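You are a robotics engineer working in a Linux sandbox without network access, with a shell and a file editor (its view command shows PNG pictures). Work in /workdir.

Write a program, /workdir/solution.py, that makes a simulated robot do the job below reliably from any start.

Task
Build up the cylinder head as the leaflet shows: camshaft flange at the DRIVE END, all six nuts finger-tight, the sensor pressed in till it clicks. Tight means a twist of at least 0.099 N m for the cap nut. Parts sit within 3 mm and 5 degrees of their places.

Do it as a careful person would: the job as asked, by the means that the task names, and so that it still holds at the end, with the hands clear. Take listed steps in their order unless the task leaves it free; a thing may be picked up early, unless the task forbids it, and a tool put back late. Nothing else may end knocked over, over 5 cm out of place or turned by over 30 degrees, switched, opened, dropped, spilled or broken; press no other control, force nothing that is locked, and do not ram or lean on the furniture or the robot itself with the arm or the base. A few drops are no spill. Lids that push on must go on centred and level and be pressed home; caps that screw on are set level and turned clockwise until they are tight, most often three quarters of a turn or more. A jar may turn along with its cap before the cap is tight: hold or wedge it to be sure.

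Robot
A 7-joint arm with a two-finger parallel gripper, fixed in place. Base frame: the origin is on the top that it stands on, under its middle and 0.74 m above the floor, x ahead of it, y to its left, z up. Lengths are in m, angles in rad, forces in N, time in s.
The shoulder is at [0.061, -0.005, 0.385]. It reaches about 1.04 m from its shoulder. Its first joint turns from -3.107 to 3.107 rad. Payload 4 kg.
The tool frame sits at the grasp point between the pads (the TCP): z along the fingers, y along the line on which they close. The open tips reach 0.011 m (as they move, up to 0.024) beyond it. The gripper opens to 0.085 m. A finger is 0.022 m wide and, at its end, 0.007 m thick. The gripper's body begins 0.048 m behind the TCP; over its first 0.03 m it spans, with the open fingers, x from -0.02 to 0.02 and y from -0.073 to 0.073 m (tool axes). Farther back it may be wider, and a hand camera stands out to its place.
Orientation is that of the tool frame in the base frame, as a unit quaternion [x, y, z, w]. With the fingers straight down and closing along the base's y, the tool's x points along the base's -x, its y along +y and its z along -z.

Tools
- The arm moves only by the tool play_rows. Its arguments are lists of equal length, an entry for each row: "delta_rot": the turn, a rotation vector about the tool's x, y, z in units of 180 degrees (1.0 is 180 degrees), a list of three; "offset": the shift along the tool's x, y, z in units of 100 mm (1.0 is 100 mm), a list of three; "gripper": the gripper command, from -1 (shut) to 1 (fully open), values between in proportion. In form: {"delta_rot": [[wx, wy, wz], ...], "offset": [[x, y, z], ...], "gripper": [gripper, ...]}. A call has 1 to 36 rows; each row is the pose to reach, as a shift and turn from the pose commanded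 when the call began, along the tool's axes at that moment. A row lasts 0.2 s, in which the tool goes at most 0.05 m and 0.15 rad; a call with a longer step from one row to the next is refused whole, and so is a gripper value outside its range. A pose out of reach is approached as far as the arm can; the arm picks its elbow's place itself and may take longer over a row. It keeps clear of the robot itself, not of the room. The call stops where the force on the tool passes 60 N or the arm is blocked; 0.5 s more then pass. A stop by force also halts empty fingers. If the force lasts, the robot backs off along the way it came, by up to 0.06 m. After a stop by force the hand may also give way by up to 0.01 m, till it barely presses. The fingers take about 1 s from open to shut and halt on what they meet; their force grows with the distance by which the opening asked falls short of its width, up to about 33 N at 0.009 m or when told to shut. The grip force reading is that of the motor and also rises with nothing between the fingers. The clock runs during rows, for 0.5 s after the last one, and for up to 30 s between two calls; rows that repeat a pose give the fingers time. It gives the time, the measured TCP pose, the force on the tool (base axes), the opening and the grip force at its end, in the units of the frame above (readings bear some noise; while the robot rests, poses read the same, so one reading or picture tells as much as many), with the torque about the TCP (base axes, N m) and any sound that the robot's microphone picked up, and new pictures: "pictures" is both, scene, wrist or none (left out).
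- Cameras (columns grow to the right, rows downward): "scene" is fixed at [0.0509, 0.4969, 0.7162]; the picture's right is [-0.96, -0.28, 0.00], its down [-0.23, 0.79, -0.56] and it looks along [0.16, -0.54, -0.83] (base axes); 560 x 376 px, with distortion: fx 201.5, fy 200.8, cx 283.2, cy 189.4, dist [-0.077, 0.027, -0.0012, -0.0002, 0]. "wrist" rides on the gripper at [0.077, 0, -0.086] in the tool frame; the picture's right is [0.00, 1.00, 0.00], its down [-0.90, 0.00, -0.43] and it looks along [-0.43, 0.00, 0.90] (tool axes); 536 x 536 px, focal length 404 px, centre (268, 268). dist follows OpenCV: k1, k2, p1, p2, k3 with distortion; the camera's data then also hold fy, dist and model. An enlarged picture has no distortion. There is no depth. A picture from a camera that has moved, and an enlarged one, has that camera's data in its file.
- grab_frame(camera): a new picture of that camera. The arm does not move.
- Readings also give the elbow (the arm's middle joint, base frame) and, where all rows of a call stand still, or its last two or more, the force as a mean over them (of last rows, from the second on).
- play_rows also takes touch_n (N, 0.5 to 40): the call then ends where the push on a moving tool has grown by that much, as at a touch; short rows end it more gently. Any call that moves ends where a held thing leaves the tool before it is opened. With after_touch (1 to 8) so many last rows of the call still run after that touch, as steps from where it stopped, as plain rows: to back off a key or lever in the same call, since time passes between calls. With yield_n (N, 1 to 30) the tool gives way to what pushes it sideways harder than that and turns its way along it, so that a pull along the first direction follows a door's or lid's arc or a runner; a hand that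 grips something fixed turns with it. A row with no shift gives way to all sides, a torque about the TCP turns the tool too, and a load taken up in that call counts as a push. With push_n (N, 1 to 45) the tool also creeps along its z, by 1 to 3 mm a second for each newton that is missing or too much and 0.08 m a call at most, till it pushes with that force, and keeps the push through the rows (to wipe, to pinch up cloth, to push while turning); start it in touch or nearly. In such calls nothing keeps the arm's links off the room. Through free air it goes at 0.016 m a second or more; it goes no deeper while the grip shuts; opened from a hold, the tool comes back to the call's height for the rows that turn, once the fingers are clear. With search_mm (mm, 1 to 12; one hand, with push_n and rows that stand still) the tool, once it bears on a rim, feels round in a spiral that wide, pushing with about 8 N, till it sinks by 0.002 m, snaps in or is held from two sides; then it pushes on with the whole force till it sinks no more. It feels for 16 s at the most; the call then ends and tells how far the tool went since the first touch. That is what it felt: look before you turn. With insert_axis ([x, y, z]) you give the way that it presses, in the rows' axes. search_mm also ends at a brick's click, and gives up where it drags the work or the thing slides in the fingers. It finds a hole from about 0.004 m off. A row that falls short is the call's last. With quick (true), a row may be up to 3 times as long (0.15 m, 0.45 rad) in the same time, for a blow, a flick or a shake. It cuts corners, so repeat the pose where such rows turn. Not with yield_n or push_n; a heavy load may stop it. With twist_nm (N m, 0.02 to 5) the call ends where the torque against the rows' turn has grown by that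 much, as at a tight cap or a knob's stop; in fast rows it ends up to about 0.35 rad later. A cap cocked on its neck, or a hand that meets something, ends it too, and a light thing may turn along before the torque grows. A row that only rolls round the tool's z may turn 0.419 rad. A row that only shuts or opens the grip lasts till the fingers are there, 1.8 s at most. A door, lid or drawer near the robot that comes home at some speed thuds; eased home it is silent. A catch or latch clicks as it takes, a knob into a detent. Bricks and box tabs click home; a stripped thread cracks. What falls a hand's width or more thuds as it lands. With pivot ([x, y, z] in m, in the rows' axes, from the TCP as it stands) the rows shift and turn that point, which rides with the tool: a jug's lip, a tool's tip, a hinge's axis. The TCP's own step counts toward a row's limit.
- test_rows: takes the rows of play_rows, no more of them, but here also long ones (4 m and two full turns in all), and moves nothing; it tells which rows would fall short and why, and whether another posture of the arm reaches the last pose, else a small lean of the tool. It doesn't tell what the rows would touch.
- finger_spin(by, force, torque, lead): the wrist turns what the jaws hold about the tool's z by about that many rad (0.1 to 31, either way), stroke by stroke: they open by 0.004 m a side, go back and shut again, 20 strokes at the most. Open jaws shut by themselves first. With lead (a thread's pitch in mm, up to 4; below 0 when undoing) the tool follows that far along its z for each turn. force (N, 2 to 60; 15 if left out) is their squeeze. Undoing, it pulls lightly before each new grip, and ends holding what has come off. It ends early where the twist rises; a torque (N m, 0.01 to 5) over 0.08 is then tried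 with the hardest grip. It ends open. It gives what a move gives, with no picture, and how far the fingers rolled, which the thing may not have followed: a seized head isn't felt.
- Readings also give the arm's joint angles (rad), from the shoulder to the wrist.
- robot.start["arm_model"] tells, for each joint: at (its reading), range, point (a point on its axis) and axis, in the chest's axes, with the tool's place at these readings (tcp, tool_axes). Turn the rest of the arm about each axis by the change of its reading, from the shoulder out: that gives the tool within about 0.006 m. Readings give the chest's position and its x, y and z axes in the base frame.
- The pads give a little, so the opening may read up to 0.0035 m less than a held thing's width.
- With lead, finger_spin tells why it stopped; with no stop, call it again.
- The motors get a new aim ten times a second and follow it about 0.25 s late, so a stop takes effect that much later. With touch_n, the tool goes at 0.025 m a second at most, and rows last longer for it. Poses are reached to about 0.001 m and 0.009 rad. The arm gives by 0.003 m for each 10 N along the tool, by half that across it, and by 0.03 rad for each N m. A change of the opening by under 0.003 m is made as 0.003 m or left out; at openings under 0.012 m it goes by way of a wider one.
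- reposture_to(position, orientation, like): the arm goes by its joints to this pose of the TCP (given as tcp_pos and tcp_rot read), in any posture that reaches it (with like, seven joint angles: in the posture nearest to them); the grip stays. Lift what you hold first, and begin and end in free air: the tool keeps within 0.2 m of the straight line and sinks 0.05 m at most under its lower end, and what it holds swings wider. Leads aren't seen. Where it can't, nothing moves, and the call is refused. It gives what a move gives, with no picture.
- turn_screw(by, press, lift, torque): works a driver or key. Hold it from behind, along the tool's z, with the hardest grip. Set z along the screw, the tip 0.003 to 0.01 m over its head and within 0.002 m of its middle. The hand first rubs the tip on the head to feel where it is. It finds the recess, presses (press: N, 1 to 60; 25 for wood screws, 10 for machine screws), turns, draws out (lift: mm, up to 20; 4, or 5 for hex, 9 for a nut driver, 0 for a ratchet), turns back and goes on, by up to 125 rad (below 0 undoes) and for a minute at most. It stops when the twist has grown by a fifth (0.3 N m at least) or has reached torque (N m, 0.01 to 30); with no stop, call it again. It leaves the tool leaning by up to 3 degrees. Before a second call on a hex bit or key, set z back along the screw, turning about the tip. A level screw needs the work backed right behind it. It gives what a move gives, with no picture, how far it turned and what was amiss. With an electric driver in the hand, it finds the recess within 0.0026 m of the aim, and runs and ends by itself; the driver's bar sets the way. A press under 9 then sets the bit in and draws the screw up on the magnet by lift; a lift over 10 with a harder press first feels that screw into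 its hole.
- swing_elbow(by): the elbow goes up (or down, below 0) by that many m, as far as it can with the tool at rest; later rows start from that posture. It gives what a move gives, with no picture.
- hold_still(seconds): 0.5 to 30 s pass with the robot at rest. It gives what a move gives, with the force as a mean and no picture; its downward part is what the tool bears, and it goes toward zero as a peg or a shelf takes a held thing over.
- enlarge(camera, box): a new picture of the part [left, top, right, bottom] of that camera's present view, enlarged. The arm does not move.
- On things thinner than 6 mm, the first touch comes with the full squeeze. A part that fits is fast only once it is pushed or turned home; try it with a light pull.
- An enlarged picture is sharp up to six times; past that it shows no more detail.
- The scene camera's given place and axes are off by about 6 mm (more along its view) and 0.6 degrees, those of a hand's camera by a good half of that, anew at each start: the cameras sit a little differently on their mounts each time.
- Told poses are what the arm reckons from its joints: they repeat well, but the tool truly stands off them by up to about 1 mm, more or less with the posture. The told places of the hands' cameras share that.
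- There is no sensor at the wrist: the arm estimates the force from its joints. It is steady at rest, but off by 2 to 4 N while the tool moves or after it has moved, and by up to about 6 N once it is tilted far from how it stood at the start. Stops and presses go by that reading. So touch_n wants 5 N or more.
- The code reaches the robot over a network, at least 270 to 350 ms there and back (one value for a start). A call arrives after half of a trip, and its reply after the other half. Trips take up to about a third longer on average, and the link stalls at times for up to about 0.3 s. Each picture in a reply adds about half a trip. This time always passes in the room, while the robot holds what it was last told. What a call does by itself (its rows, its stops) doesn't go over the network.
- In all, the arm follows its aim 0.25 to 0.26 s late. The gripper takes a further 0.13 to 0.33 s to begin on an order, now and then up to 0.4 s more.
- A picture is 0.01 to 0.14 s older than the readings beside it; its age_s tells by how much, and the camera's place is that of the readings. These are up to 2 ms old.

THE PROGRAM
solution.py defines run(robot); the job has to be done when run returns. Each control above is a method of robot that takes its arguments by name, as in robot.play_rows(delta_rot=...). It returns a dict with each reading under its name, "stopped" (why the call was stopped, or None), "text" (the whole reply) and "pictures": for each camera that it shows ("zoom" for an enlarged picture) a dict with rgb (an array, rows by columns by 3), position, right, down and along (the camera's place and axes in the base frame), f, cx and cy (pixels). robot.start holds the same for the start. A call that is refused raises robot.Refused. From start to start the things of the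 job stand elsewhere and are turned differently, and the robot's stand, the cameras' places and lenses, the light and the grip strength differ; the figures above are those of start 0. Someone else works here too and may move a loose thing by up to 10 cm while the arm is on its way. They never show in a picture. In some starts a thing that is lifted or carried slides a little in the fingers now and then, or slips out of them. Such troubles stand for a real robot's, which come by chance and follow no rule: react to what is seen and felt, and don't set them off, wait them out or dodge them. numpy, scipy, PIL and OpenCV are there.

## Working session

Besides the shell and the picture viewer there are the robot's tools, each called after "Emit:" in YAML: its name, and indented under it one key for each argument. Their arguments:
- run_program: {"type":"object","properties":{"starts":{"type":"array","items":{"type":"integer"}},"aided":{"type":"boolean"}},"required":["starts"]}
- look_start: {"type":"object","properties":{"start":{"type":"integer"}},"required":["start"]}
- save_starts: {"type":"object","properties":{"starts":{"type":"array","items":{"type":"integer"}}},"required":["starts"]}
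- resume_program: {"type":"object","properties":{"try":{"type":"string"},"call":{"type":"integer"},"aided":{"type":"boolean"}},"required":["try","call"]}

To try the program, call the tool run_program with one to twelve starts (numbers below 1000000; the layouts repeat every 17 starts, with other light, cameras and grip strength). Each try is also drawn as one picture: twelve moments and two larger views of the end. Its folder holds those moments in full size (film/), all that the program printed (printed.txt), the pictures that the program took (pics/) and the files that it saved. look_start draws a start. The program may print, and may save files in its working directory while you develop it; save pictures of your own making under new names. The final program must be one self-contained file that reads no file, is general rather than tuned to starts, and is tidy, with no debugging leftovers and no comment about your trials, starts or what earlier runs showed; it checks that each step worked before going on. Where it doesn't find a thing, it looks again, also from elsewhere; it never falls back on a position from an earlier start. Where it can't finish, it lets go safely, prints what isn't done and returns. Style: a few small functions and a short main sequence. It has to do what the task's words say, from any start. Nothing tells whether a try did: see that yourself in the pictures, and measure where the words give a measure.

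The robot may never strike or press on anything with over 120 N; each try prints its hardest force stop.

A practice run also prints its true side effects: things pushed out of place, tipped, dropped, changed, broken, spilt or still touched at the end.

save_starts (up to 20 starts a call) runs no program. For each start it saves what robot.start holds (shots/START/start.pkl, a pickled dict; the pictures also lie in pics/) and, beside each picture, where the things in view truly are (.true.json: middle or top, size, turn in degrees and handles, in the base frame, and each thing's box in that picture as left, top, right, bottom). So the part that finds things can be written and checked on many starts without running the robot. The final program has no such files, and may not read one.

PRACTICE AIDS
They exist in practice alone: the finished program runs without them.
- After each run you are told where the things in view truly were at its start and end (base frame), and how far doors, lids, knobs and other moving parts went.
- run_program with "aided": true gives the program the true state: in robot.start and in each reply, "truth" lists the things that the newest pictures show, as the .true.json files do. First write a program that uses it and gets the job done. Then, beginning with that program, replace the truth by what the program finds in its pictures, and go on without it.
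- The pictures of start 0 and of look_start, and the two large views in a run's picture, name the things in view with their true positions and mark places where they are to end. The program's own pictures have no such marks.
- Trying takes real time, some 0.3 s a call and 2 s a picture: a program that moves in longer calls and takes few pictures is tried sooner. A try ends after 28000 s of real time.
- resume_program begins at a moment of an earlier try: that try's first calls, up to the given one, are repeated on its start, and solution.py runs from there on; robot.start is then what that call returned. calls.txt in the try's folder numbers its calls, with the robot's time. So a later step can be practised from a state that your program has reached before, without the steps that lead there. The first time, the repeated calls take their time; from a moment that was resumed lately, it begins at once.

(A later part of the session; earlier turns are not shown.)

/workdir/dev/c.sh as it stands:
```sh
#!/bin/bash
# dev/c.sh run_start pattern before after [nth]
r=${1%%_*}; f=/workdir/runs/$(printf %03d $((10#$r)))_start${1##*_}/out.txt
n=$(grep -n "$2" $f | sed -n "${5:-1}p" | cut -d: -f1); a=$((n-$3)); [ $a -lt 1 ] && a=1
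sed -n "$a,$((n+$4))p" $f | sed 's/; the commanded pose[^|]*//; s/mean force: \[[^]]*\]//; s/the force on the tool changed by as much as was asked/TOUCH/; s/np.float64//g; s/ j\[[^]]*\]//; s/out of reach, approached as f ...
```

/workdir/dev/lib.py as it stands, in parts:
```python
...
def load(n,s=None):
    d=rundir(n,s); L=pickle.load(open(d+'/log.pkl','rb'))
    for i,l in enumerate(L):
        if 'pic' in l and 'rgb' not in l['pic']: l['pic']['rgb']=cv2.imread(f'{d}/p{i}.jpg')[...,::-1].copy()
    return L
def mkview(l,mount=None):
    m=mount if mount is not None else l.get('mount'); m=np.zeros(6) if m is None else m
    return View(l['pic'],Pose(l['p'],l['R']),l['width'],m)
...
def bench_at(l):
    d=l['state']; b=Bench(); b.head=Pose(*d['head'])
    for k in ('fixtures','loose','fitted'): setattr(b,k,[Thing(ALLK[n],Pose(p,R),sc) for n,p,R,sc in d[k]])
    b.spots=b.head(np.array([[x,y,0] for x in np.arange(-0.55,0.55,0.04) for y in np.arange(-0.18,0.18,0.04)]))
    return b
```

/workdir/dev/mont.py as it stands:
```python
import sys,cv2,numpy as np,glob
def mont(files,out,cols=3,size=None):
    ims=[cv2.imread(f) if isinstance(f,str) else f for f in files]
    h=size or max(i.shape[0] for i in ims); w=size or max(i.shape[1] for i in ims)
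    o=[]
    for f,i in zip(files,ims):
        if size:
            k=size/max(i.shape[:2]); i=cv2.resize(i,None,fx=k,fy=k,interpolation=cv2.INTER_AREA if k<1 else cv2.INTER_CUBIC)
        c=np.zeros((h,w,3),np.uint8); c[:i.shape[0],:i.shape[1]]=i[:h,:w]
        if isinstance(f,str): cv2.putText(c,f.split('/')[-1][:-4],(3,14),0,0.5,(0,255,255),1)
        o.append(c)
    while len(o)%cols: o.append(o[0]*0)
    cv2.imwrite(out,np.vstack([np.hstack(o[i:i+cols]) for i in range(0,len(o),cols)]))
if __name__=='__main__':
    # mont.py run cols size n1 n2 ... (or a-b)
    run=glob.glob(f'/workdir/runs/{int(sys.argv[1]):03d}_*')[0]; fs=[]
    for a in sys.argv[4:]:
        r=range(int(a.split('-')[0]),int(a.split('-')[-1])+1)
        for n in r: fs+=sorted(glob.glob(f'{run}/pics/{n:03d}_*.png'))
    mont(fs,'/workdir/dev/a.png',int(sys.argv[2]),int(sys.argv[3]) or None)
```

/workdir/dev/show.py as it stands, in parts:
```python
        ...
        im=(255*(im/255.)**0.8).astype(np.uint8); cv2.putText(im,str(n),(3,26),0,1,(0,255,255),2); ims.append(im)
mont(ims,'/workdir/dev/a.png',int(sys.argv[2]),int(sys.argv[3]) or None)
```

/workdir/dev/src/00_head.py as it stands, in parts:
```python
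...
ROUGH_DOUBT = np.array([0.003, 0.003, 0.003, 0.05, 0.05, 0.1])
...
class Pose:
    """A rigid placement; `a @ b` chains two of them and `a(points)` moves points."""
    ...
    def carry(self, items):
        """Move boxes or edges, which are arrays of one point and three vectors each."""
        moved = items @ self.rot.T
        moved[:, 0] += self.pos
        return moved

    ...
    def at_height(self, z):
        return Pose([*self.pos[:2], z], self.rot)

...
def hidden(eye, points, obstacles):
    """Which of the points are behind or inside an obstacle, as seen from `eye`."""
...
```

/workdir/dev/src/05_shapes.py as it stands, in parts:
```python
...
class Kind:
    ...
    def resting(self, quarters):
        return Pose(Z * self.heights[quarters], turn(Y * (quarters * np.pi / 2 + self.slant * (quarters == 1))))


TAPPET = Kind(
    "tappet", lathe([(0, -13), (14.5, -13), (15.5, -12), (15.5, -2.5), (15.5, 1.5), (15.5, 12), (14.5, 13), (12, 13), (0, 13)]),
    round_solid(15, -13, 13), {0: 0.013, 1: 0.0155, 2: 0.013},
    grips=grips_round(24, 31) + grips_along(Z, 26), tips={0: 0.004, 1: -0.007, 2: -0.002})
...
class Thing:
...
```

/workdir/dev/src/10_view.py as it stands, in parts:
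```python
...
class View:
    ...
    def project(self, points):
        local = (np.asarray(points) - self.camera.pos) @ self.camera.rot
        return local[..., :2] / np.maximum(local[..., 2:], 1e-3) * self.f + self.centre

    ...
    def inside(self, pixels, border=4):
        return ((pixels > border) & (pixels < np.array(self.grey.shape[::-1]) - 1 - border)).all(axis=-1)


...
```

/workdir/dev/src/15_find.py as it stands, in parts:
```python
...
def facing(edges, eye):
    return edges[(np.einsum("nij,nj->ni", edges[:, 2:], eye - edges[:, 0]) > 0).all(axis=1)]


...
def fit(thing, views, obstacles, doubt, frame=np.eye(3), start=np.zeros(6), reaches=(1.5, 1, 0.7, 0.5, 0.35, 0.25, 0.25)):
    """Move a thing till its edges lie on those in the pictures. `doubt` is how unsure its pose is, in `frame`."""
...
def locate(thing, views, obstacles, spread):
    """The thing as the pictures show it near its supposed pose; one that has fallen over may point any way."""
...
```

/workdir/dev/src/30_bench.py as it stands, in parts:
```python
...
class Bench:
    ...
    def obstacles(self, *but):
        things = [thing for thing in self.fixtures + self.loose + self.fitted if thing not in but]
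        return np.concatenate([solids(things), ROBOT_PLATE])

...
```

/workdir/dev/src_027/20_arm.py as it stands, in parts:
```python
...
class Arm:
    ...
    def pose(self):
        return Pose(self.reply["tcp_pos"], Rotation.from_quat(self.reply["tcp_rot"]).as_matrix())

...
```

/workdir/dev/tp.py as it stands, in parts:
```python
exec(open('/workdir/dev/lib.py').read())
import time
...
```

Emit:
run_program:
  starts: [21,23,25,26,27,28,31,32,17,20,22,29]

```text
start 21: the program ran to its end; ended at 1713 s after 670 calls; force stops 0; side effects: none; picture: runs/028_start21/film.png
truly, at the start (base frame, m): bucket tappet middle [0.23, -0.418, 0.016], turned -53.0 degrees; bucket tappet middle [-0.052, -0.384, 0.013], turned 118.0 degrees; bucket tappet middle [0.16, -0.444, 0.016], turned -11.0 degrees; bucket tappet middle [0.053, -0.567, 0.013], turned 179.0 degrees; bucket tappet middle [0.039, -0.272, 0.013], turned 71.0 degrees; bucket tappet middle [-0.058, -0.496, 0.013], turned 156.0 degrees; bucket tappet middle [0.092, -0.383, 0.016], turned 91.0 degrees; bucket tappet middle [0.115, -0.6, 0.013], turned -72.0 degrees; camshaft middle [0.43, -0.245, 0.034], turned 57.0 degrees; bearing cap middle [0.673, 0.285, 0.011], turned -36.0 degrees; bearing cap middle [0.657, 0.198, 0.014], turned 38.0 degrees; bearing cap middle [0.662, 0.031, 0.014], turned 157.0 degrees; cap nut middle [0.608, 0.057, 0.009], turned -168.0 degrees; cap nut middle [0.435, 0.121, 0.006], turned 45.0 degrees; cap nut middle [0.543, 0.102, 0.009], turned 67.0 degrees; cap nut middle [0.58, 0.089, 0.009], turned 49.0 degrees
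truly, at the end (base frame, m): bucket tappet middle [0.315, -0.145, 0.092], turned 81.0 degrees; bucket tappet middle [0.238, -0.221, 0.092], turned 29.0 degrees; bucket tappet middle [0.263, -0.196, 0.092], turned 124.0 degrees; bucket tappet middle [0.289, -0.17, 0.092], turned -45.0 degrees; bucket tappet middle [0.371, -0.089, 0.092], turned -138.0 degrees; bucket tappet middle [0.423, -0.038, 0.092], turned -56.0 degrees; bucket tappet middle [0.447, -0.012, 0.092], turned -136.0 degrees; bucket tappet middle [0.397, -0.063, 0.092], turned 48.0 degrees; camshaft middle [0.334, -0.126, 0.131], turned 45.0 degrees; bearing cap middle [0.476, 0.016, 0.142], turned 45.0 degrees; bearing cap middle [0.342, -0.117, 0.142], turned -135.0 degrees; bearing cap middle [0.21, -0.25, 0.142], turned 45.0 degrees; cap nut middle [0.192, -0.231, 0.159], turned 153.0 degrees; cap nut middle [0.458, 0.035, 0.159], turned 4.0 degrees; cap nut middle [0.325, -0.098, 0.159], turned -27.0 degrees; cap nut middle [0.361, -0.135, 0.159], turned -46.0 degrees
the fingers did not close well on the tappet; trying again
 real 1654 calls 670

start 23: the program ran to its end; ended at 1819 s after 785 calls; force stops 0; side effects: none; picture: runs/028_start23/film.png
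truly, at the start (base frame, m): bucket tappet middle [0.512, -0.235, 0.013], turned -58.0 degrees; bucket tappet middle [0.392, -0.046, 0.016], turned -86.0 degrees; bucket tappet middle [0.468, -0.1, 0.016], turned 102.0 degrees; bucket tappet middle [0.34, -0.138, 0.016], turned 154.0 degrees; bucket tappet middle [0.197, -0.23, 0.013], turned -148.0 degrees; bucket tappet middle [0.402, -0.129, 0.016], turned 166.0 degrees; bucket tappet middle [0.545, -0.08, 0.013], turned 14.0 degrees; bucket tappet middle [0.43, -0.253, 0.013], turned -22.0 degrees; camshaft middle [0.476, 0.246, 0.034], turned 98.0 degrees; bearing cap middle [0.374, 0.547, 0.014], turned -60.0 degrees; bearing cap middle [0.355, 0.77, 0.011], turned -111.0 degrees; bearing cap middle [0.252, 0.744, 0.011], turned -127.0 degrees; camshaft sensor middle [0.147, -0.017, 0.011], turned -14.0 degrees; sensor stand middle [0.342, -0.027, 0.012], turned 90.0 degrees
truly, at the end (base frame, m): bucket tappet middle [0.325, 0.372, 0.092], turned 14.0 degrees; bucket tappet middle [0.325, 0.408, 0.092], turned 29.0 degrees; bucket tappet middle [0.325, 0.3, 0.092], turned -102.0 degrees; bucket tappet middle [0.324, 0.336, 0.092], turned -8.0 degrees; camshaft middle [0.325, 0.247, 0.131], turned 90.0 degrees; bearing cap middle [0.324, 0.449, 0.142], turned -90.0 degrees; bearing cap middle [0.325, 0.26, 0.142], turned 90.0 degrees; cap nut middle [0.299, 0.448, 0.159], turned 108.0 degrees; cap nut middle [0.351, 0.26, 0.159], turned 24.0 degrees; cap nut middle [0.351, 0.448, 0.159], turned -18.0 degrees; camshaft sensor middle [0.279, 0.39, 0.102], turned 40.0 degrees; cylinder head leaflet middle [0.036, 0.468, 0.133], turned 88.0 degrees; camshaft rest middle [0.474, 0.255, 0.019], turned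 98.0 degrees
the tappet slipped out of the fingers; trying again
the bearing cap slipped out of the fingers; trying again
 real 1798 calls 785

start 25: the program ran to its end; ended at 1654 s after 657 calls; force stops 0; side effects: none; picture: runs/028_start25/film.png
truly, at the start (base frame, m): bucket tappet middle [0.418, -0.262, 0.013], turned -104.0 degrees; bucket tappet middle [0.435, -0.099, 0.016], turned -57.0 degrees; bucket tappet middle [0.328, -0.083, 0.016], turned -120.0 degrees; bucket tappet middle [0.414, 0.023, 0.013], turned 174.0 degrees; bucket tappet middle [0.514, -0.245, 0.013], turned -21.0 degrees; bucket tappet middle [0.27, -0.265, 0.013], turned -116.0 degrees; bucket tappet middle [0.166, -0.115, 0.013], turned -45.0 degrees; bucket tappet middle [0.429, 0.164, 0.013], turned 107.0 degrees; camshaft middle [0.506, 0.246, 0.034], turned 93.0 degrees; bearing cap middle [0.242, 0.698, 0.013], turned 42.0 degrees; bearing cap middle [0.359, 0.754, 0.011], turned 178.0 degrees; bearing cap middle [0.415, 0.49, 0.013], turned 14.0 degrees; cap nut middle [0.439, 0.749, 0.006], turned -42.0 degrees; camshaft sensor middle [0.237, 0.031, 0.011], turned -132.0 degrees; sensor stand middle [0.342, -0.027, 0.012], turned 90.0 degrees; camshaft rest middle [0.505, 0.256, 0.019], turned 93.0 degrees
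truly, at the end (base frame, m): bucket tappet middle [0.325, 0.336, 0.092], turned 29.0 degrees; bucket tappet middle [0.325, 0.408, 0.092], turned -65.0 degrees; bucket tappet middle [0.325, 0.3, 0.092], turned 62.0 degrees; bucket tappet middle [0.325, 0.372, 0.092], turned -177.0 degrees; camshaft middle [0.325, 0.248, 0.131], turned 90.0 degrees; bearing cap middle [0.325, 0.26, 0.142], turned 90.0 degrees; bearing cap middle [0.324, 0.072, 0.142], turned -90.0 degrees; bearing cap middle [0.324, 0.448, 0.142], turned -90.0 degrees; cap nut middle [0.299, 0.448, 0.159], turned 105.0 degrees; cap nut middle [0.351, 0.448, 0.159], turned -94.0 degrees; cap nut middle [0.299, 0.072, 0.159], turned 135.0 degrees; cap nut middle [0.351, 0.072, 0.159], turned -165.0 degrees; cap nut middle [0.351, 0.26, 0.159], turned -155.0 degrees; camshaft sensor middle [0.279, 0.39, 0.102], turned -68.0 degrees; camshaft rest middle [0.505, 0.256, 0.019], turned 93.0 degrees; cylinder head leaflet middle [0.003, 0.619, 0.133], turned 85.0 degrees
the nut sits badly in the fingers; putting it down
 real 1655 calls 657

start 26: the program ran to its end; ended at 374 s after 180 calls; force stops 0; side effects: none; picture: runs/028_start26/film.png
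truly, at the start (base frame, m): bucket tappet middle [0.346, -0.099, 0.016], turned 142.0 degrees; bucket tappet middle [0.193, -0.146, 0.013], turned -179.0 degrees; bucket tappet middle [0.412, 0.159, 0.013], turned -42.0 degrees; bucket tappet middle [0.394, -0.27, 0.013], turned 179.0 degrees; bucket tappet middle [0.477, -0.019, 0.016], turned -37.0 degrees; bucket tappet middle [0.546, -0.009, 0.013], turned -68.0 degrees; bucket tappet middle [0.249, -0.044, 0.015], turned 84.0 degrees; bucket tappet middle [0.495, -0.235, 0.013], turned -88.0 degrees; camshaft middle [0.495, 0.27, 0.034], turned 93.0 degrees; bearing cap middle [0.341, 0.574, 0.014], turned -12.0 degrees; bearing cap middle [0.365, 0.758, 0.011], turned 72.0 degrees; bearing cap middle [0.436, 0.595, 0.014], turned 14.0 degrees; cap nut middle [0.285, 0.535, 0.009], turned 152.0 degrees; cap nut middle [0.177, 0.49, 0.006], turned 59.0 degrees; cap nut middle [0.328, 0.656, 0.009], turned 107.0 degrees; cap nut middle [0.299, 0.621, 0.009], turned -68.0 degrees
truly, at the end (base frame, m): bucket tappet middle [0.325, 0.336, 0.092], turned -158.0 degrees; bucket tappet middle [0.325, 0.184, 0.092], turned -45.0 degrees; bucket tappet middle [0.325, 0.372, 0.092], turned 34.0 degrees; bucket tappet middle [0.389, -0.316, 0.016], turned 174.0 degrees; bucket tappet middle [0.325, 0.112, 0.092], turned 38.0 degrees; bucket tappet middle [0.325, 0.22, 0.092], turned 56.0 degrees; bucket tappet middle [0.325, 0.148, 0.092], turned 39.0 degrees; bucket tappet middle [0.325, 0.3, 0.092], turned 45.0 degrees; camshaft middle [0.495, 0.27, 0.034], turned 93.0 degrees; bearing cap middle [0.341, 0.574, 0.014], turned -12.0 degrees; bearing cap middle [0.365, 0.758, 0.011], turned 72.0 degrees; bearing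 cap middle [0.436, 0.595, 0.014], turned 14.0 degrees; cap nut middle [0.285, 0.535, 0.009], turned 152.0 degrees; cap nut middle [0.177, 0.49, 0.006], turned 59.0 degrees; cylinder head leaflet middle [-0.021, 0.545, 0.133], turned 100.0 degrees
the tappet slipped out of the fingers; trying again
Stopped: no tappet is to be seen. Not fitted: {'tappet': 1, 'camshaft': 1, 'bearing cap': 3, 'nut': 6, 'sensor': 1}
 real 496 calls 180

start 27: the program ran to its end; ended at 1671 s after 648 calls; force stops 0; side effects: none; picture: runs/028_start27/film.png
truly, at the start (base frame, m): bucket tappet middle [0.483, -0.174, 0.016], turned -114.0 degrees; bucket tappet middle [0.501, -0.252, 0.013], turned -165.0 degrees; bucket tappet middle [0.419, 0.188, 0.013], turned 89.0 degrees; bucket tappet middle [0.421, 0.064, 0.013], turned 33.0 degrees; bucket tappet middle [0.396, -0.098, 0.016], turned -45.0 degrees; bucket tappet middle [0.206, 0.055, 0.013], turned -62.0 degrees; bucket tappet middle [0.195, -0.119, 0.013], turned -114.0 degrees; bucket tappet middle [0.406, -0.035, 0.016], turned 136.0 degrees; camshaft middle [0.507, 0.277, 0.034], turned 91.0 degrees; bearing cap middle [0.461, 0.587, 0.014], turned -170.0 degrees; bearing cap middle [0.467, 0.679, 0.014], turned -138.0 degrees; bearing cap middle [0.244, 0.519, 0.011], turned -161.0 degrees; cap nut middle [0.312, 0.609, 0.009], turned 64.0 degrees; cap nut middle [0.469, 0.766, 0.006], turned 167.0 degrees; cap nut middle [0.337, 0.653, 0.009], turned -145.0 degrees; camshaft sensor middle [0.312, -0.083, 0.014], turned 36.0 degrees
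truly, at the end (base frame, m): bucket tappet middle [0.325, 0.372, 0.092], turned 165.0 degrees; bucket tappet middle [0.325, 0.408, 0.092], turned -30.0 degrees; bucket tappet middle [0.325, 0.336, 0.092], turned 117.0 degrees; bucket tappet middle [0.325, 0.3, 0.092], turned -104.0 degrees; camshaft middle [0.325, 0.247, 0.131], turned 90.0 degrees; bearing cap middle [0.325, 0.073, 0.142], turned -90.0 degrees; bearing cap middle [0.325, 0.26, 0.142], turned 90.0 degrees; bearing cap middle [0.325, 0.448, 0.142], turned 90.0 degrees; cap nut middle [0.299, 0.072, 0.159], turned -103.0 degrees; cap nut middle [0.351, 0.072, 0.159], turned 33.0 degrees; cap nut middle [0.351, 0.26, 0.159], turned -31.0 degrees; cap nut middle [0.299, 0.448, 0.159], turned 108.0 degrees; cap nut middle [0.299, 0.26, 0.159], turned 5.0 degrees; cap nut middle [0.351, 0.448, 0.159], turned 148.0 degrees; camshaft sensor middle [0.279, 0.39, 0.102], turned 119.0 degrees; cylinder head leaflet middle [0.052, 0.458, 0.133], turned 73.0 degrees
the fingers met something above the sensor; trying again
 real 1648 calls 648

start 28: the program ran to its end; ended at 1158 s after 596 calls; force stops 0; side effects: none; picture: runs/028_start28/film.png
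truly, at the start (base frame, m): bucket tappet middle [0.382, -0.397, 0.013], turned 49.0 degrees; bucket tappet middle [0.041, -0.469, 0.015], turned 36.0 degrees; bucket tappet middle [0.308, -0.457, 0.013], turned 94.0 degrees; bucket tappet middle [0.207, -0.585, 0.013], turned 87.0 degrees; bucket tappet middle [0.018, -0.316, 0.013], turned -56.0 degrees; bucket tappet middle [0.373, -0.225, 0.013], turned -163.0 degrees; bucket tappet middle [0.08, -0.553, 0.013], turned 10.0 degrees; bucket tappet middle [0.07, -0.195, 0.013], turned -105.0 degrees; camshaft middle [0.453, -0.24, 0.034], turned 45.0 degrees; bearing cap middle [0.576, -0.003, 0.013], turned 81.0 degrees; bearing cap middle [0.499, 0.084, 0.013], turned 158.0 degrees; bearing cap middle [0.76, 0.051, 0.014], turned -38.0 degrees; cap nut middle [0.579, 0.134, 0.009], turned 31.0 degrees; cap nut middle [0.599, 0.066, 0.009], turned 87.0 degrees; cap nut middle [0.647, 0.041, 0.009], turned -144.0 degrees; cap nut middle [0.557, 0.22, 0.006], turned 37.0 degrees
truly, at the end (base frame, m): bucket tappet middle [0.422, -0.038, 0.092], turned 106.0 degrees; bucket tappet middle [0.315, -0.145, 0.092], turned 158.0 degrees; bucket tappet middle [0.264, -0.196, 0.092], turned 48.0 degrees; bucket tappet middle [0.371, -0.089, 0.092], turned -153.0 degrees; bucket tappet middle [0.238, -0.222, 0.092], turned 53.0 degrees; bucket tappet middle [0.362, -0.264, 0.016], turned -68.0 degrees; bucket tappet middle [0.289, -0.171, 0.092], turned 112.0 degrees; bucket tappet middle [0.396, -0.063, 0.092], turned -24.0 degrees; camshaft middle [0.453, -0.24, 0.034], turned 45.0 degrees; bearing cap middle [0.576, -0.003, 0.013], turned 81.0 degrees; bearing cap middle [0.76, 0.051, 0.014], turned -38.0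 degrees; camshaft sensor middle [0.201, -0.358, 0.014], turned 3.0 degrees; camshaft rest middle [0.46, -0.233, 0.019], turned 45.0 degrees; sensor stand middle [0.152, -0.332, 0.012], turned 45.0 degrees
the tappet is not where it was; trying again
the tappet is not where it was; trying again
the tappet is not where it was; trying again
the tappet is not where it was; trying again
the tappet is not where it was; trying again
the tappet is not where it was; trying again
the tappet is not where it was; trying again
Stopped: the tappet would not go into its place. Not fitted: {'tappet': 1, 'camshaft': 1, 'bearing cap': 3, 'nut': 6, 'sensor': 1}
 real 1129 calls 596

start 31: the program ran to its end; ended at 556 s after 253 calls; force stops 0; side effects: none; picture: runs/028_start31/film.png
truly, at the start (base frame, m): bucket tappet middle [0.11, -0.452, 0.013], turned -82.0 degrees; bucket tappet middle [0.198, -0.377, 0.016], turned 31.0 degrees; bucket tappet middle [0.377, -0.385, 0.013], turned 117.0 degrees; bucket tappet middle [0.35, -0.256, 0.013], turned -121.0 degrees; bucket tappet middle [0.444, -0.333, 0.013], turned 43.0 degrees; bucket tappet middle [0.273, -0.355, 0.016], turned -7.0 degrees; bucket tappet middle [0.281, -0.278, 0.016], turned 131.0 degrees; bucket tappet middle [0.112, -0.212, 0.013], turned -63.0 degrees; camshaft middle [0.524, -0.169, 0.034], turned 45.0 degrees; bearing cap middle [0.756, 0.054, 0.014], turned -167.0 degrees; bearing cap middle [0.688, 0.119, 0.014], turned 51.0 degrees; bearing cap middle [0.885, 0.194, 0.011], turned 6.0 degrees; cap nut middle [0.605, 0.183, 0.009], turned -59.0 degrees; cap nut middle [0.617, 0.149, 0.009], turned 5.0 degrees; cap nut middle [0.795, 0.117, 0.009], turned 126.0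 degrees; cap nut middle [0.655, 0.207, 0.009], turned 108.0 degrees
truly, at the end (base frame, m): bucket tappet middle [0.36, -0.1, 0.092], turned 19.0 degrees; bucket tappet middle [0.334, -0.126, 0.092], turned 50.0 degrees; bucket tappet middle [0.306, -0.396, 0.018], turned 179.0 degrees; bucket tappet middle [0.492, 0.033, 0.092], turned 13.0 degrees; bucket tappet middle [0.442, -0.018, 0.092], turned 120.0 degrees; bucket tappet middle [0.309, -0.151, 0.092], turned -98.0 degrees; bucket tappet middle [0.468, 0.008, 0.092], turned -106.0 degrees; bucket tappet middle [0.385, -0.074, 0.092], turned 56.0 degrees; camshaft middle [0.524, -0.169, 0.034], turned 45.0 degrees; bearing cap middle [0.756, 0.054, 0.014], turned -167.0 degrees; bearing cap middle [0.688, 0.119, 0.014], turned 51.0 degrees; bearing cap middle [0.885, 0.194, 0.011], turned 6.0 degrees; cap nut middle [0.605, 0.183, 0.009], turned -59.0 degrees; cap nut middle [0.617, 0.149, 0.009], turned 5.0 degrees; cap nut middle [0.795, 0.117, 0.009], turned 126.0 degrees; camshaft sensor middle [0.159, -0.292, 0.014], turned 66.0 degrees
the fingers did not close well on the tappet; trying again
the tappet slipped out of the fingers; trying again
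the tappet is not where it was; trying again
the tappet sits badly in the fingers; putting it down
the tappet sits badly in the fingers; putting it down
the tappet was let go on the way; trying again
Stopped: no tappet is to be seen. Not fitted: {'tappet': 1, 'camshaft': 1, 'bearing cap': 3, 'nut': 6, 'sensor': 1}
 real 632 calls 253

start 32: the program ran to its end; ended at 2783 s after 1102 calls; force stops 0; side effects: none; picture: runs/028_start32/film.png
truly, at the start (base frame, m): bucket tappet middle [0.468, -0.135, 0.016], turned -94.0 degrees; bucket tappet middle [0.399, -0.065, 0.016], turned 16.0 degrees; bucket tappet middle [0.433, -0.306, 0.013], turned 105.0 degrees; bucket tappet middle [0.36, -0.164, 0.016], turned -143.0 degrees; bucket tappet middle [0.539, 0.116, 0.013], turned -103.0 degrees; bucket tappet middle [0.196, -0.138, 0.013], turned -25.0 degrees; bucket tappet middle [0.28, -0.193, 0.016], turned -123.0 degrees; bucket tappet middle [0.334, -0.276, 0.013], turned -97.0 degrees; camshaft middle [0.466, 0.189, 0.034], turned 92.0 degrees; bearing cap middle [0.393, 0.452, 0.012], turned -93.0 degrees; bearing cap middle [0.466, 0.567, 0.014], turned 177.0 degrees; bearing cap middle [0.503, 0.686, 0.011], turned -73.0 degrees; cap nut middle [0.411, 0.517, 0.009], turned -34.0 degrees; cap nut middle [0.296, 0.485, 0.009], turned -132.0 degrees; cap nut middle [0.416, 0.574, 0.009], turned 83.0 degrees; cap nut middle [0.309, 0.589, 0.009], turned -67.0 degrees
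truly, at the end (base frame, m): bucket tappet middle [0.325, 0.358, 0.092], turned 152.0 degrees; bucket tappet middle [0.325, 0.25, 0.092], turned -26.0 degrees; bucket tappet middle [0.325, 0.322, 0.092], turned -40.0 degrees; bucket tappet middle [0.325, 0.286, 0.092], turned -19.0 degrees; camshaft middle [0.325, 0.197, 0.131], turned 90.0 degrees; bearing cap middle [0.324, 0.398, 0.142], turned -89.0 degrees; bearing cap middle [0.325, 0.022, 0.142], turned -90.0 degrees; bearing cap middle [0.325, 0.211, 0.142], turned 89.0 degrees; cap nut middle [0.351, 0.022, 0.159], turned -153.0 degrees; cap nut middle [0.351, 0.398, 0.159], turned 149.0 degrees; cap nut middle [0.299, 0.21, 0.159], turned 108.0 degrees; cap nut middle [0.299, 0.398, 0.159], turned -13.0 degrees; cap nut middle [0.351, 0.21, 0.159], turned -64.0 degrees; cap nut middle [0.299, 0.022, 0.159], turned -40.0 degrees; cylinder head leaflet middle [0.002, 0.463, 0.133], turned 74.0 degrees; camshaft rest middle [0.466, 0.199, 0.019], turned 92.0 degrees
the sensor is not where it was; trying again
the fingers did not close well on the sensor; trying again
the sensor is not where it was; trying again
the sensor is not where it was; trying again
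the sensor is not where it was; trying again
the sensor is not where it was; trying again
the sensor is not where it was; trying again
Stopped: no sensor is to be seen. Not fitted: {'sensor': 1}
 real 2735 calls 1102

start 17: the program ran to its end; ended at 1598 s after 617 calls; force stops 0; side effects: none; picture: runs/028_start17/film.png
truly, at the start (base frame, m): bucket tappet middle [0.505, -0.169, 0.016], turned -159.0 degrees; bucket tappet middle [0.389, -0.349, 0.013], turned -80.0 degrees; bucket tappet middle [0.433, -0.189, 0.016], turned -93.0 degrees; bucket tappet middle [0.312, -0.278, 0.016], turned -126.0 degrees; bucket tappet middle [0.276, -0.183, 0.016], turned 174.0 degrees; bucket tappet middle [0.54, -0.277, 0.013], turned 99.0 degrees; bucket tappet middle [0.366, -0.203, 0.016], turned 55.0 degrees; bucket tappet middle [0.452, -0.247, 0.016], turned 88.0 degrees; camshaft middle [0.487, 0.122, 0.034], turned 86.0 degrees; bearing cap middle [0.505, 0.463, 0.014], turned -74.0 degrees; bearing cap middle [0.279, 0.572, 0.014], turned -102.0 degrees; bearing cap middle [0.464, 0.544, 0.014], turned 39.0 degrees; cap nut middle [0.419, 0.482, 0.009], turned -143.0 degrees; cap nut middle [0.317, 0.483, 0.009], turned -24.0 degrees; cap nut middle [0.306, 0.519, 0.009], turned 104.0 degrees; cap nut middle [0.295, 0.638, 0.006], turned -93.0 degrees
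truly, at the end (base frame, m): bucket tappet middle [0.325, 0.2, 0.092], turned 39.0 degrees; bucket tappet middle [0.325, 0.048, 0.092], turned 28.0 degrees; bucket tappet middle [0.325, 0.236, 0.092], turned 40.0 degrees; bucket tappet middle [0.325, 0.272, 0.092], turned -53.0 degrees; bucket tappet middle [0.325, 0.084, 0.092], turned -128.0 degrees; bucket tappet middle [0.325, 0.308, 0.092], turned 174.0 degrees; camshaft middle [0.325, 0.148, 0.131], turned 90.0 degrees; bearing cap middle [0.325, -0.028, 0.142], turned 90.0 degrees; bearing cap middle [0.325, 0.348, 0.142], turned -90.0 degrees; bearing cap middle [0.325, 0.161, 0.142], turned 90.0 degrees; cap nut middle [0.351, 0.16, 0.159], turned 148.0 degrees; cap nut middle [0.299, -0.028, 0.159], turned 16.0 degrees; cap nut middle [0.351, -0.028, 0.159], turned 108.0 degrees; cap nut middle [0.299, 0.348, 0.159], turned -74.0 degrees; cap nut middle [0.351, 0.348, 0.159], turned -3.0 degrees; camshaft sensor middle [0.279, 0.29, 0.102], turned 94.0 degrees
 real 1649 calls 617

start 20: the program ran to its end; ended at 499 s after 232 calls; force stops 0; side effects: none; picture: runs/028_start20/film.png
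truly, at the start (base frame, m): bucket tappet middle [0.554, -0.235, 0.013], turned -45.0 degrees; bucket tappet middle [0.403, -0.119, 0.016], turned 9.0 degrees; bucket tappet middle [0.228, -0.089, 0.013], turned 43.0 degrees; bucket tappet middle [0.273, -0.354, 0.013], turned -27.0 degrees; bucket tappet middle [0.418, -0.191, 0.016], turned -12.0 degrees; bucket tappet middle [0.547, -0.119, 0.013], turned 39.0 degrees; bucket tappet middle [0.393, -0.247, 0.016], turned -26.0 degrees; bucket tappet middle [0.461, -0.346, 0.013], turned -126.0 degrees; camshaft middle [0.519, 0.188, 0.034], turned 91.0 degrees; bearing cap middle [0.16, 0.58, 0.011], turned -20.0 degrees; bearing cap middle [0.466, 0.487, 0.014], turned 33.0 degrees; bearing cap middle [0.398, 0.402, 0.013], turned -62.0 degrees; cap nut middle [0.128, 0.381, 0.006], turned -72.0 degrees; camshaft sensor middle [0.303, -0.207, 0.014], turned 115.0 degrees
truly, at the end (base frame, m): bucket tappet middle [0.325, 0.2, 0.092], turned 110.0 degrees; bucket tappet middle [0.325, 0.236, 0.092], turned 164.0 degrees; bucket tappet middle [0.45, -0.103, 0.019], turned 94.0 degrees; bucket tappet middle [0.325, 0.012, 0.092], turned 123.0 degrees; bucket tappet middle [0.325, 0.048, 0.092], turned -13.0 degrees; bucket tappet middle [0.325, 0.084, 0.092], turned -94.0 degrees; bucket tappet middle [0.325, 0.12, 0.092], turned 124.0 degrees; bucket tappet middle [0.377, -0.357, 0.016], turned 150.0 degrees; camshaft middle [0.519, 0.188, 0.034], turned 91.0 degrees; bearing cap middle [0.16, 0.58, 0.011], turned -20.0 degrees; bearing cap middle [0.466, 0.487, 0.014], turned 33.0 degrees; bearing cap middle [0.398, 0.402, 0.013], turned -62.0 degrees; cap nut middle [0.128, 0.381, 0.006], turned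 -72.0 degrees; camshaft sensor middle [0.303, -0.207, 0.014], turned 115.0 degrees; cylinder head leaflet middle [-0.034, 0.484, 0.133], turned 90.0 degrees
the tappet slipped out of the fingers; trying again
the tappet is not where it was; trying again
the tappet slipped out of the fingers; trying again
the tappet slipped out of the fingers; trying again
the tappet slipped out of the fingers; trying again
the tappet is not where it was; trying again
Stopped: no tappet is to be seen. Not fitted: {'tappet': 2, 'camshaft': 1, 'bearing cap': 3, 'nut': 6, 'sensor': 1}
 real 578 calls 232

start 22: the program ran to its end; ended at 1801 s after 743 calls; force stops 0; side effects: none; picture: runs/028_start22/film.png
truly, at the start (base frame, m): bucket tappet middle [0.35, -0.085, 0.016], turned 35.0 degrees; bucket tappet middle [0.349, -0.184, 0.016], turned -6.0 degrees; bucket tappet middle [0.356, -0.279, 0.013], turned -125.0 degrees; bucket tappet middle [0.408, -0.023, 0.013], turned 139.0 degrees; bucket tappet middle [0.443, -0.273, 0.013], turned -67.0 degrees; bucket tappet middle [0.306, -0.265, 0.013], turned 1.0 degrees; bucket tappet middle [0.195, -0.11, 0.014], turned -38.0 degrees; bucket tappet middle [0.242, -0.255, 0.015], turned 90.0 degrees; camshaft middle [0.502, 0.21, 0.021], turned 93.0 degrees; bearing cap middle [0.359, 0.441, 0.013], turned 10.0 degrees; bearing cap middle [0.288, 0.679, 0.013], turned 148.0 degrees; bearing cap middle [0.189, 0.5, 0.011], turned -5.0 degrees; cap nut middle [0.241, 0.536, 0.009], turned -131.0 degrees; cap nut middle [0.367, 0.653, 0.009], turned -81.0 degrees; cap nut middle [0.247, 0.592, 0.009], turned 172.0 degrees; camshaft sensor middle [0.389, 0.087, 0.011], turned -38.0 degrees
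truly, at the end (base frame, m): bucket tappet middle [0.275, 0.322, 0.092], turned 140.0 degrees; bucket tappet middle [0.275, 0.358, 0.092], turned -133.0 degrees; bucket tappet middle [0.275, 0.286, 0.092], turned 149.0 degrees; bucket tappet middle [0.275, 0.25, 0.092], turned -162.0 degrees; camshaft middle [0.275, 0.197, 0.131], turned 90.0 degrees; bearing cap middle [0.275, 0.398, 0.142], turned -90.0 degrees; bearing cap middle [0.275, 0.211, 0.142], turned 89.0 degrees; bearing cap middle [0.275, 0.023, 0.142], turned -90.0 degrees; cap nut middle [0.301, 0.398, 0.159], turned -20.0 degrees; cap nut middle [0.249, 0.398, 0.159], turned 1.0 degrees; cap nut middle [0.249, 0.21, 0.159], turned 11.0 degrees; cap nut middle [0.249, 0.022, 0.159], turned 136.0 degrees; cap nut middle [0.301, 0.21, 0.159], turned -5.0 degrees; cap nut middle [0.301, 0.022, 0.159], turned 178.0 degrees; camshaft sensor middle [0.229, 0.34, 0.102], turned 55.0 degrees; camshaft rest middle [0.44, 0.211, 0.019], turned 90.0 degrees
 real 1784 calls 743

start 29: the program ran to its end; ended at 1837 s after 723 calls; force stops 0; side effects: none; picture: runs/028_start29/film.png
truly, at the start (base frame, m): bucket tappet middle [0.121, -0.492, 0.013], turned 4.0 degrees; bucket tappet middle [0.274, -0.424, 0.016], turned -104.0 degrees; bucket tappet middle [0.196, -0.312, 0.016], turned -26.0 degrees; bucket tappet middle [0.248, -0.343, 0.016], turned -95.0 degrees; bucket tappet middle [0.116, -0.279, 0.016], turned -139.0 degrees; bucket tappet middle [0.052, -0.386, 0.013], turned 74.0 degrees; bucket tappet middle [0.202, -0.526, 0.013], turned 177.0 degrees; bucket tappet middle [0.146, -0.385, 0.016], turned 9.0 degrees; camshaft middle [0.513, -0.149, 0.034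], turned 38.0 degrees; bearing cap middle [0.888, 0.217, 0.011], turned -111.0 degrees; bearing cap middle [0.73, 0.339, 0.011], turned -75.0 degrees; bearing cap middle [0.827, 0.135, 0.014], turned -8.0 degrees; cap nut middle [0.675, 0.09, 0.009], turned 101.0 degrees; camshaft sensor middle [0.268, -0.221, 0.011], turned 6.0 degrees; sensor stand middle [0.223, -0.261, 0.012], turned 45.0 degrees
truly, at the end (base frame, m): bucket tappet middle [0.386, -0.075, 0.092], turned 144.0 degrees; bucket tappet middle [0.442, -0.018, 0.092], turned 46.0 degrees; bucket tappet middle [0.518, 0.059, 0.092], turned 111.0 degrees; bucket tappet middle [0.334, -0.125, 0.092], turned 10.0 degrees; bucket tappet middle [0.492, 0.033, 0.092], turned 9.0 degrees; bucket tappet middle [0.309, -0.151, 0.092], turned -167.0 degrees; bucket tappet middle [0.467, 0.008, 0.092], turned -107.0 degrees; bucket tappet middle [0.36, -0.1, 0.092], turned 130.0 degrees; camshaft middle [0.405, -0.055, 0.131], turned 45.0 degrees; bearing cap middle [0.546, 0.087, 0.142], turned 45.0 degrees; bearing cap middle [0.414, -0.046, 0.142], turned -135.0 degrees; bearing cap middle [0.28, -0.179, 0.142], turned -135.0 degrees; cap nut middle [0.528, 0.105, 0.159], turned 32.0 degrees; cap nut middle [0.299, -0.197, 0.159], turned 43.0 degrees; cap nut middle [0.565, 0.068, 0.159], turned -79.0 degrees; cap nut middle [0.432, -0.064, 0.159], turned 160.0 degrees
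the nut slipped out of the fingers; trying again
the sensor is not where it was; trying again
 real 1867 calls 723
```

```bash
cd /workdir; W=120 dev/c.sh 28_26 'slipped' 8 14; echo; W=120 dev/c.sh 28_28 'is not where' 10 22
```

```text
 plan tappet q0 c1 w31 True True
  [95] travel<approach  n19 t212 H[-530.1,-67.8,95.8] L0 F[2,-1,0] w47.4 e-1 
  [96] pic 31 approach
 look tappet [(0.63), (0.63)] [  1.   1.   0.   0.   0. -48.]
  [97] move<grasp  n1 t214 H[-530.3,-68.2,80.6] L0 F[-1,0,0] w47.4 e-1 
  [98] feel<grasp touch_n=8 n4 t216 H[-529.9,-68.6,41.1] L0 F[1,0,1] w47.4 e-1 
  [99] grip<grasp  n1 t218 H[-529.9,-68.7,41.5] L0 F[1,0,2] w30.7 e-1 
  [100] travel<carry  n22 t220 H[-433.1,-77.0,90.0] L0 F[1,-3,-1] w0.0 e-1 stopped in row 5: the held thing left the too
the tappet slipped out of the fingers; trying again
  [101] fit_part<run  n2 t221 H[-432.9,-76.4,145.1] L0 F[1,-1,-1] w0.0 e-1 
  [102] travel<view_from_above  n7 t223 H[-358.1,-95.6,231.5] L12 F[0,-1,1] w85.1 e0 
  [103] pic 32 view_from_above
  [104] travel<view_from_above  n6 t226 H[-494.0,-50.9,229.8] L26 F[3,0,-1] w85.1 e-1 
  [105] pic 33 view_from_above
  [106] travel<view_from_above  n6 t228 H[-419.4,-107.3,229.0] L25 F[1,-2,0] w85.1 e-0 
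  [107] pic 34 view_from_above
 plan tappet q0 c1 w31 True True
  [108] travel<approach  n12 t235 H[-360.1,-20.2,98.3] L0 F[-1,-1,2] w47.4 e-2 
  [109] pic 35 approach
 look tappet [(0.62), (0.62)] [ 1.  2.  1. -0.  0. -8.]
  [110] move<grasp  n1 t236 H[-358.5,-20.9,85.2] L0 F[-1,-2,0] w47.4 e-2 
  [111] feel<grasp touch_n=8 n5 t239 H[-358.3,-20.7,44.7] L0 F[2,0,1] w47.4 e-0 
  [112] grip<grasp  n1 t241 H[-358.3,-21.3,45.1] L0 F[2,0,1] w30.7 e-0 

  [152] pic 47 view_from_above
  [153] travel<view_from_above  n9 t309 H[373.8,-79.2,309.3] L25 F[-1,1,0] w85.2 e-6 
  [154] pic 48 view_from_above
  [155] travel<view_from_above  n7 t312 H[388.0,139.5,309.7] L25 F[-1,0,1] w85.2 e-6 
  [156] pic 49 view_from_above
  [157] travel<view_from_above  n9 t315 H[131.5,141.8,308.9] L13 F[-1,3,1] w85.2 e1 
  [158] pic 50 view_from_above
  [159] travel<view_from_above  n12 t324 H[-86.3,-119.3,188.3] L13 F[0,3,0] w85.2 e-2 
  [160] pic 51 view_from_above
 look tappet [(0.38)] [-6. -1.  0. 50. 19. -8.]
the tappet is not where it was; trying again
  [161] fit_part<run  n2 t327 H[-86.0,-119.2,244.2] L13 F[-1,1,0] w85.2 e-2 
  [162] travel<view_from_above  n4 t329 H[-1.6,-131.8,230.0] L13 F[0,0,2] w85.2 e-2 
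  [163] pic 52 view_from_above
  [164] travel<view_from_above  n6 t331 H[-169.4,-132.1,230.0] L13 F[-2,2,0] w85.2 e-1 
  [165] pic 53 view_from_above
  [166] travel<view_from_above  n5 t333 H[-89.2,-141.6,229.5] L25 F[0,-2,0] w85.2 e-1 
  [167] pic 54 view_from_above
  [168] travel<view_from_above  n15 t342 H[-331.8,150.4,308.1] L12 F[0,1,-2] w85.2 e-2 
  [169] pic 55 view_from_above
  [170] travel<view_from_above  n8 t345 H[-473.1,66.0,308.6] L25 F[1,2,1] w85.2 e1 
  [171] pic 56 view_from_above
  [172] travel<view_from_above  n8 t348 H[-315.0,-101.9,309.2] L25 F[-1,1,1] w85.2 e-0 
  [173] pic 57 view_from_above
  [174] travel<view_from_above  n7 t350 H[-101.2,-137.5,309.7] L25 F[-2,1,-1] w85.2 e-1 
  [175] pic 58 view_from_above
  [176] travel<view_from_above  n7 t353 H[114.3,-141.6,309.0] L26 F[-1,1,2] w85.2 e-3 
  [177] pic 59 view_from_above
  [178] travel<view_from_above  n9 t356 H[374.2,-80.4,309.3] L25 F[1,0,0] w85.2 e-6 
  [179] pic 60 view_from_above
  [180] travel<view_from_above  n7 t359 H[387.9,139.2,309.8] L26 F[-1,2,-2] w85.2 e-6 
  [181] pic 61 view_from_above
  [182] travel<view_from_above  n9 t362 H[131.8,141.7,308.8] L13 F[-1,2,1] w85.2 e1 
```

```bash
cd /workdir; export OMP_NUM_THREADS=1 OPENBLAS_NUM_THREADS=1; cat > dev/crop.py <<'E'
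exec(open('/workdir/dev/lib.py').read())
import time
cv2.setNumThreads(1)
def crop(v,t,txt,sz=150,span=0.075,draw=True):
    p=v.project(t.pose.pos); d=np.linalg.norm(v.camera.pos-t.pose.pos)
    k=sz/(span*v.f/d); M=np.array([[k,0,sz/2-k*p[0]],[0,k,sz/2-k*p[1]]])
    im=cv2.warpAffine((255*(v.rgb[...,::-1]/255.)**0.7).astype(np.uint8),M,(sz,sz),flags=cv2.INTER_CUBIC)
    e=facing(t.pose.carry(t.kind.edges),v.camera.pos)
    if draw:
        for q in v.project(e[:,0]): cv2.circle(im,tuple((k*(q-p)+sz/2).round().astype(int).tolist()),0,(0,0,255),-1)
    cv2.putText(im,txt,(2,12),0,0.42,(0,255,255),1); return im
def sheet(rows,sz=150):
    n=max(map(len,rows)); cv2.imwrite('/workdir/dev/a.png',np.vstack([np.hstack(r+[np.zeros((sz,sz,3),np.uint8)]*(n-len(r))) for r in rows]))
def seeing(L,idx,p,ob):
    out=[]
    for i in idx:
        if i<len(L) and 'pic' in L[i]:
            v=mkview(L[i])
            if v.inside(v.project(p),15) and not hidden(v.camera.pos,np.array([p]),np.concatenate([v.fingers,ob]))[0]: out.append((i,v))
    return out
E
cat > /tmp/lt.py <<'E'
exec(open('/workdir/dev/crop.py').read())
rows=[]
C=[(26,[0.389,-0.316,0.016],range(32,46)),(28,[0.362,-0.264,0.016],range(40,56)),(31,[0.306,-0.396,0.018],range(-30,-1)),(20,[0.45,-0.103,0.019],range(-30,-1)),(20,[0.377,-0.357,0.016],range(-30,-1))]
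for s,p,idx in C:
    L=load(28,s); idx=[i%len(L) for i in idx]; b=bench_at(L[idx[0]]); ob=b.obstacles(*[t for t in b.loose if t.kind is TAPPET]); S=seeing(L,idx,p,ob)[:8]; V=[v for _,v in S]
    t=locate(Thing(TAPPET,Pose(p)@TAPPET.resting(1).at_height(0)),V,ob,0)
    print(s,round(t.score,2),(t.pose.pos-p)*1000,[round(fit(t,[v],ob,ROUGH_DOUBT/10,reaches=(0.5,0.3)).score,2) for v in V])
    rows.append([crop(v,t,f'{s}:{i}',190,0.06,k%2==0) for k,(i,v) in enumerate(S)])
sheet(rows,190)
E
python3 /tmp/lt.py | sed 's/np.float64//g'
```

```text
26 0.36 [-7.0343  0.0426 -0.002 ] [(0.34), (0.33), (0.34), (0.35)]
28 0.34 [-1.9565  5.7824 -1.4721] [(0.32), (0.33), (0.28), (0.3), (0.34), (0.24), (0.3), (0.36)]
31 0.4 [ 0.4085 -0.1873  0.191 ] [(0.36), (0.38), (0.4), (0.38), (0.39), (0.4), (0.4)]
20 0.38 [ 0.3583  0.3593 -0.1073] [(0.39), (0.52), (0.4), (0.31), (0.35), (0.26), (0.28), (0.27)]
20 0.4 [ 0.4789  0.9627 -0.2911] [(0.45), (0.3), (0.42), (0.31), (0.42), (0.3), (0.42)]
```

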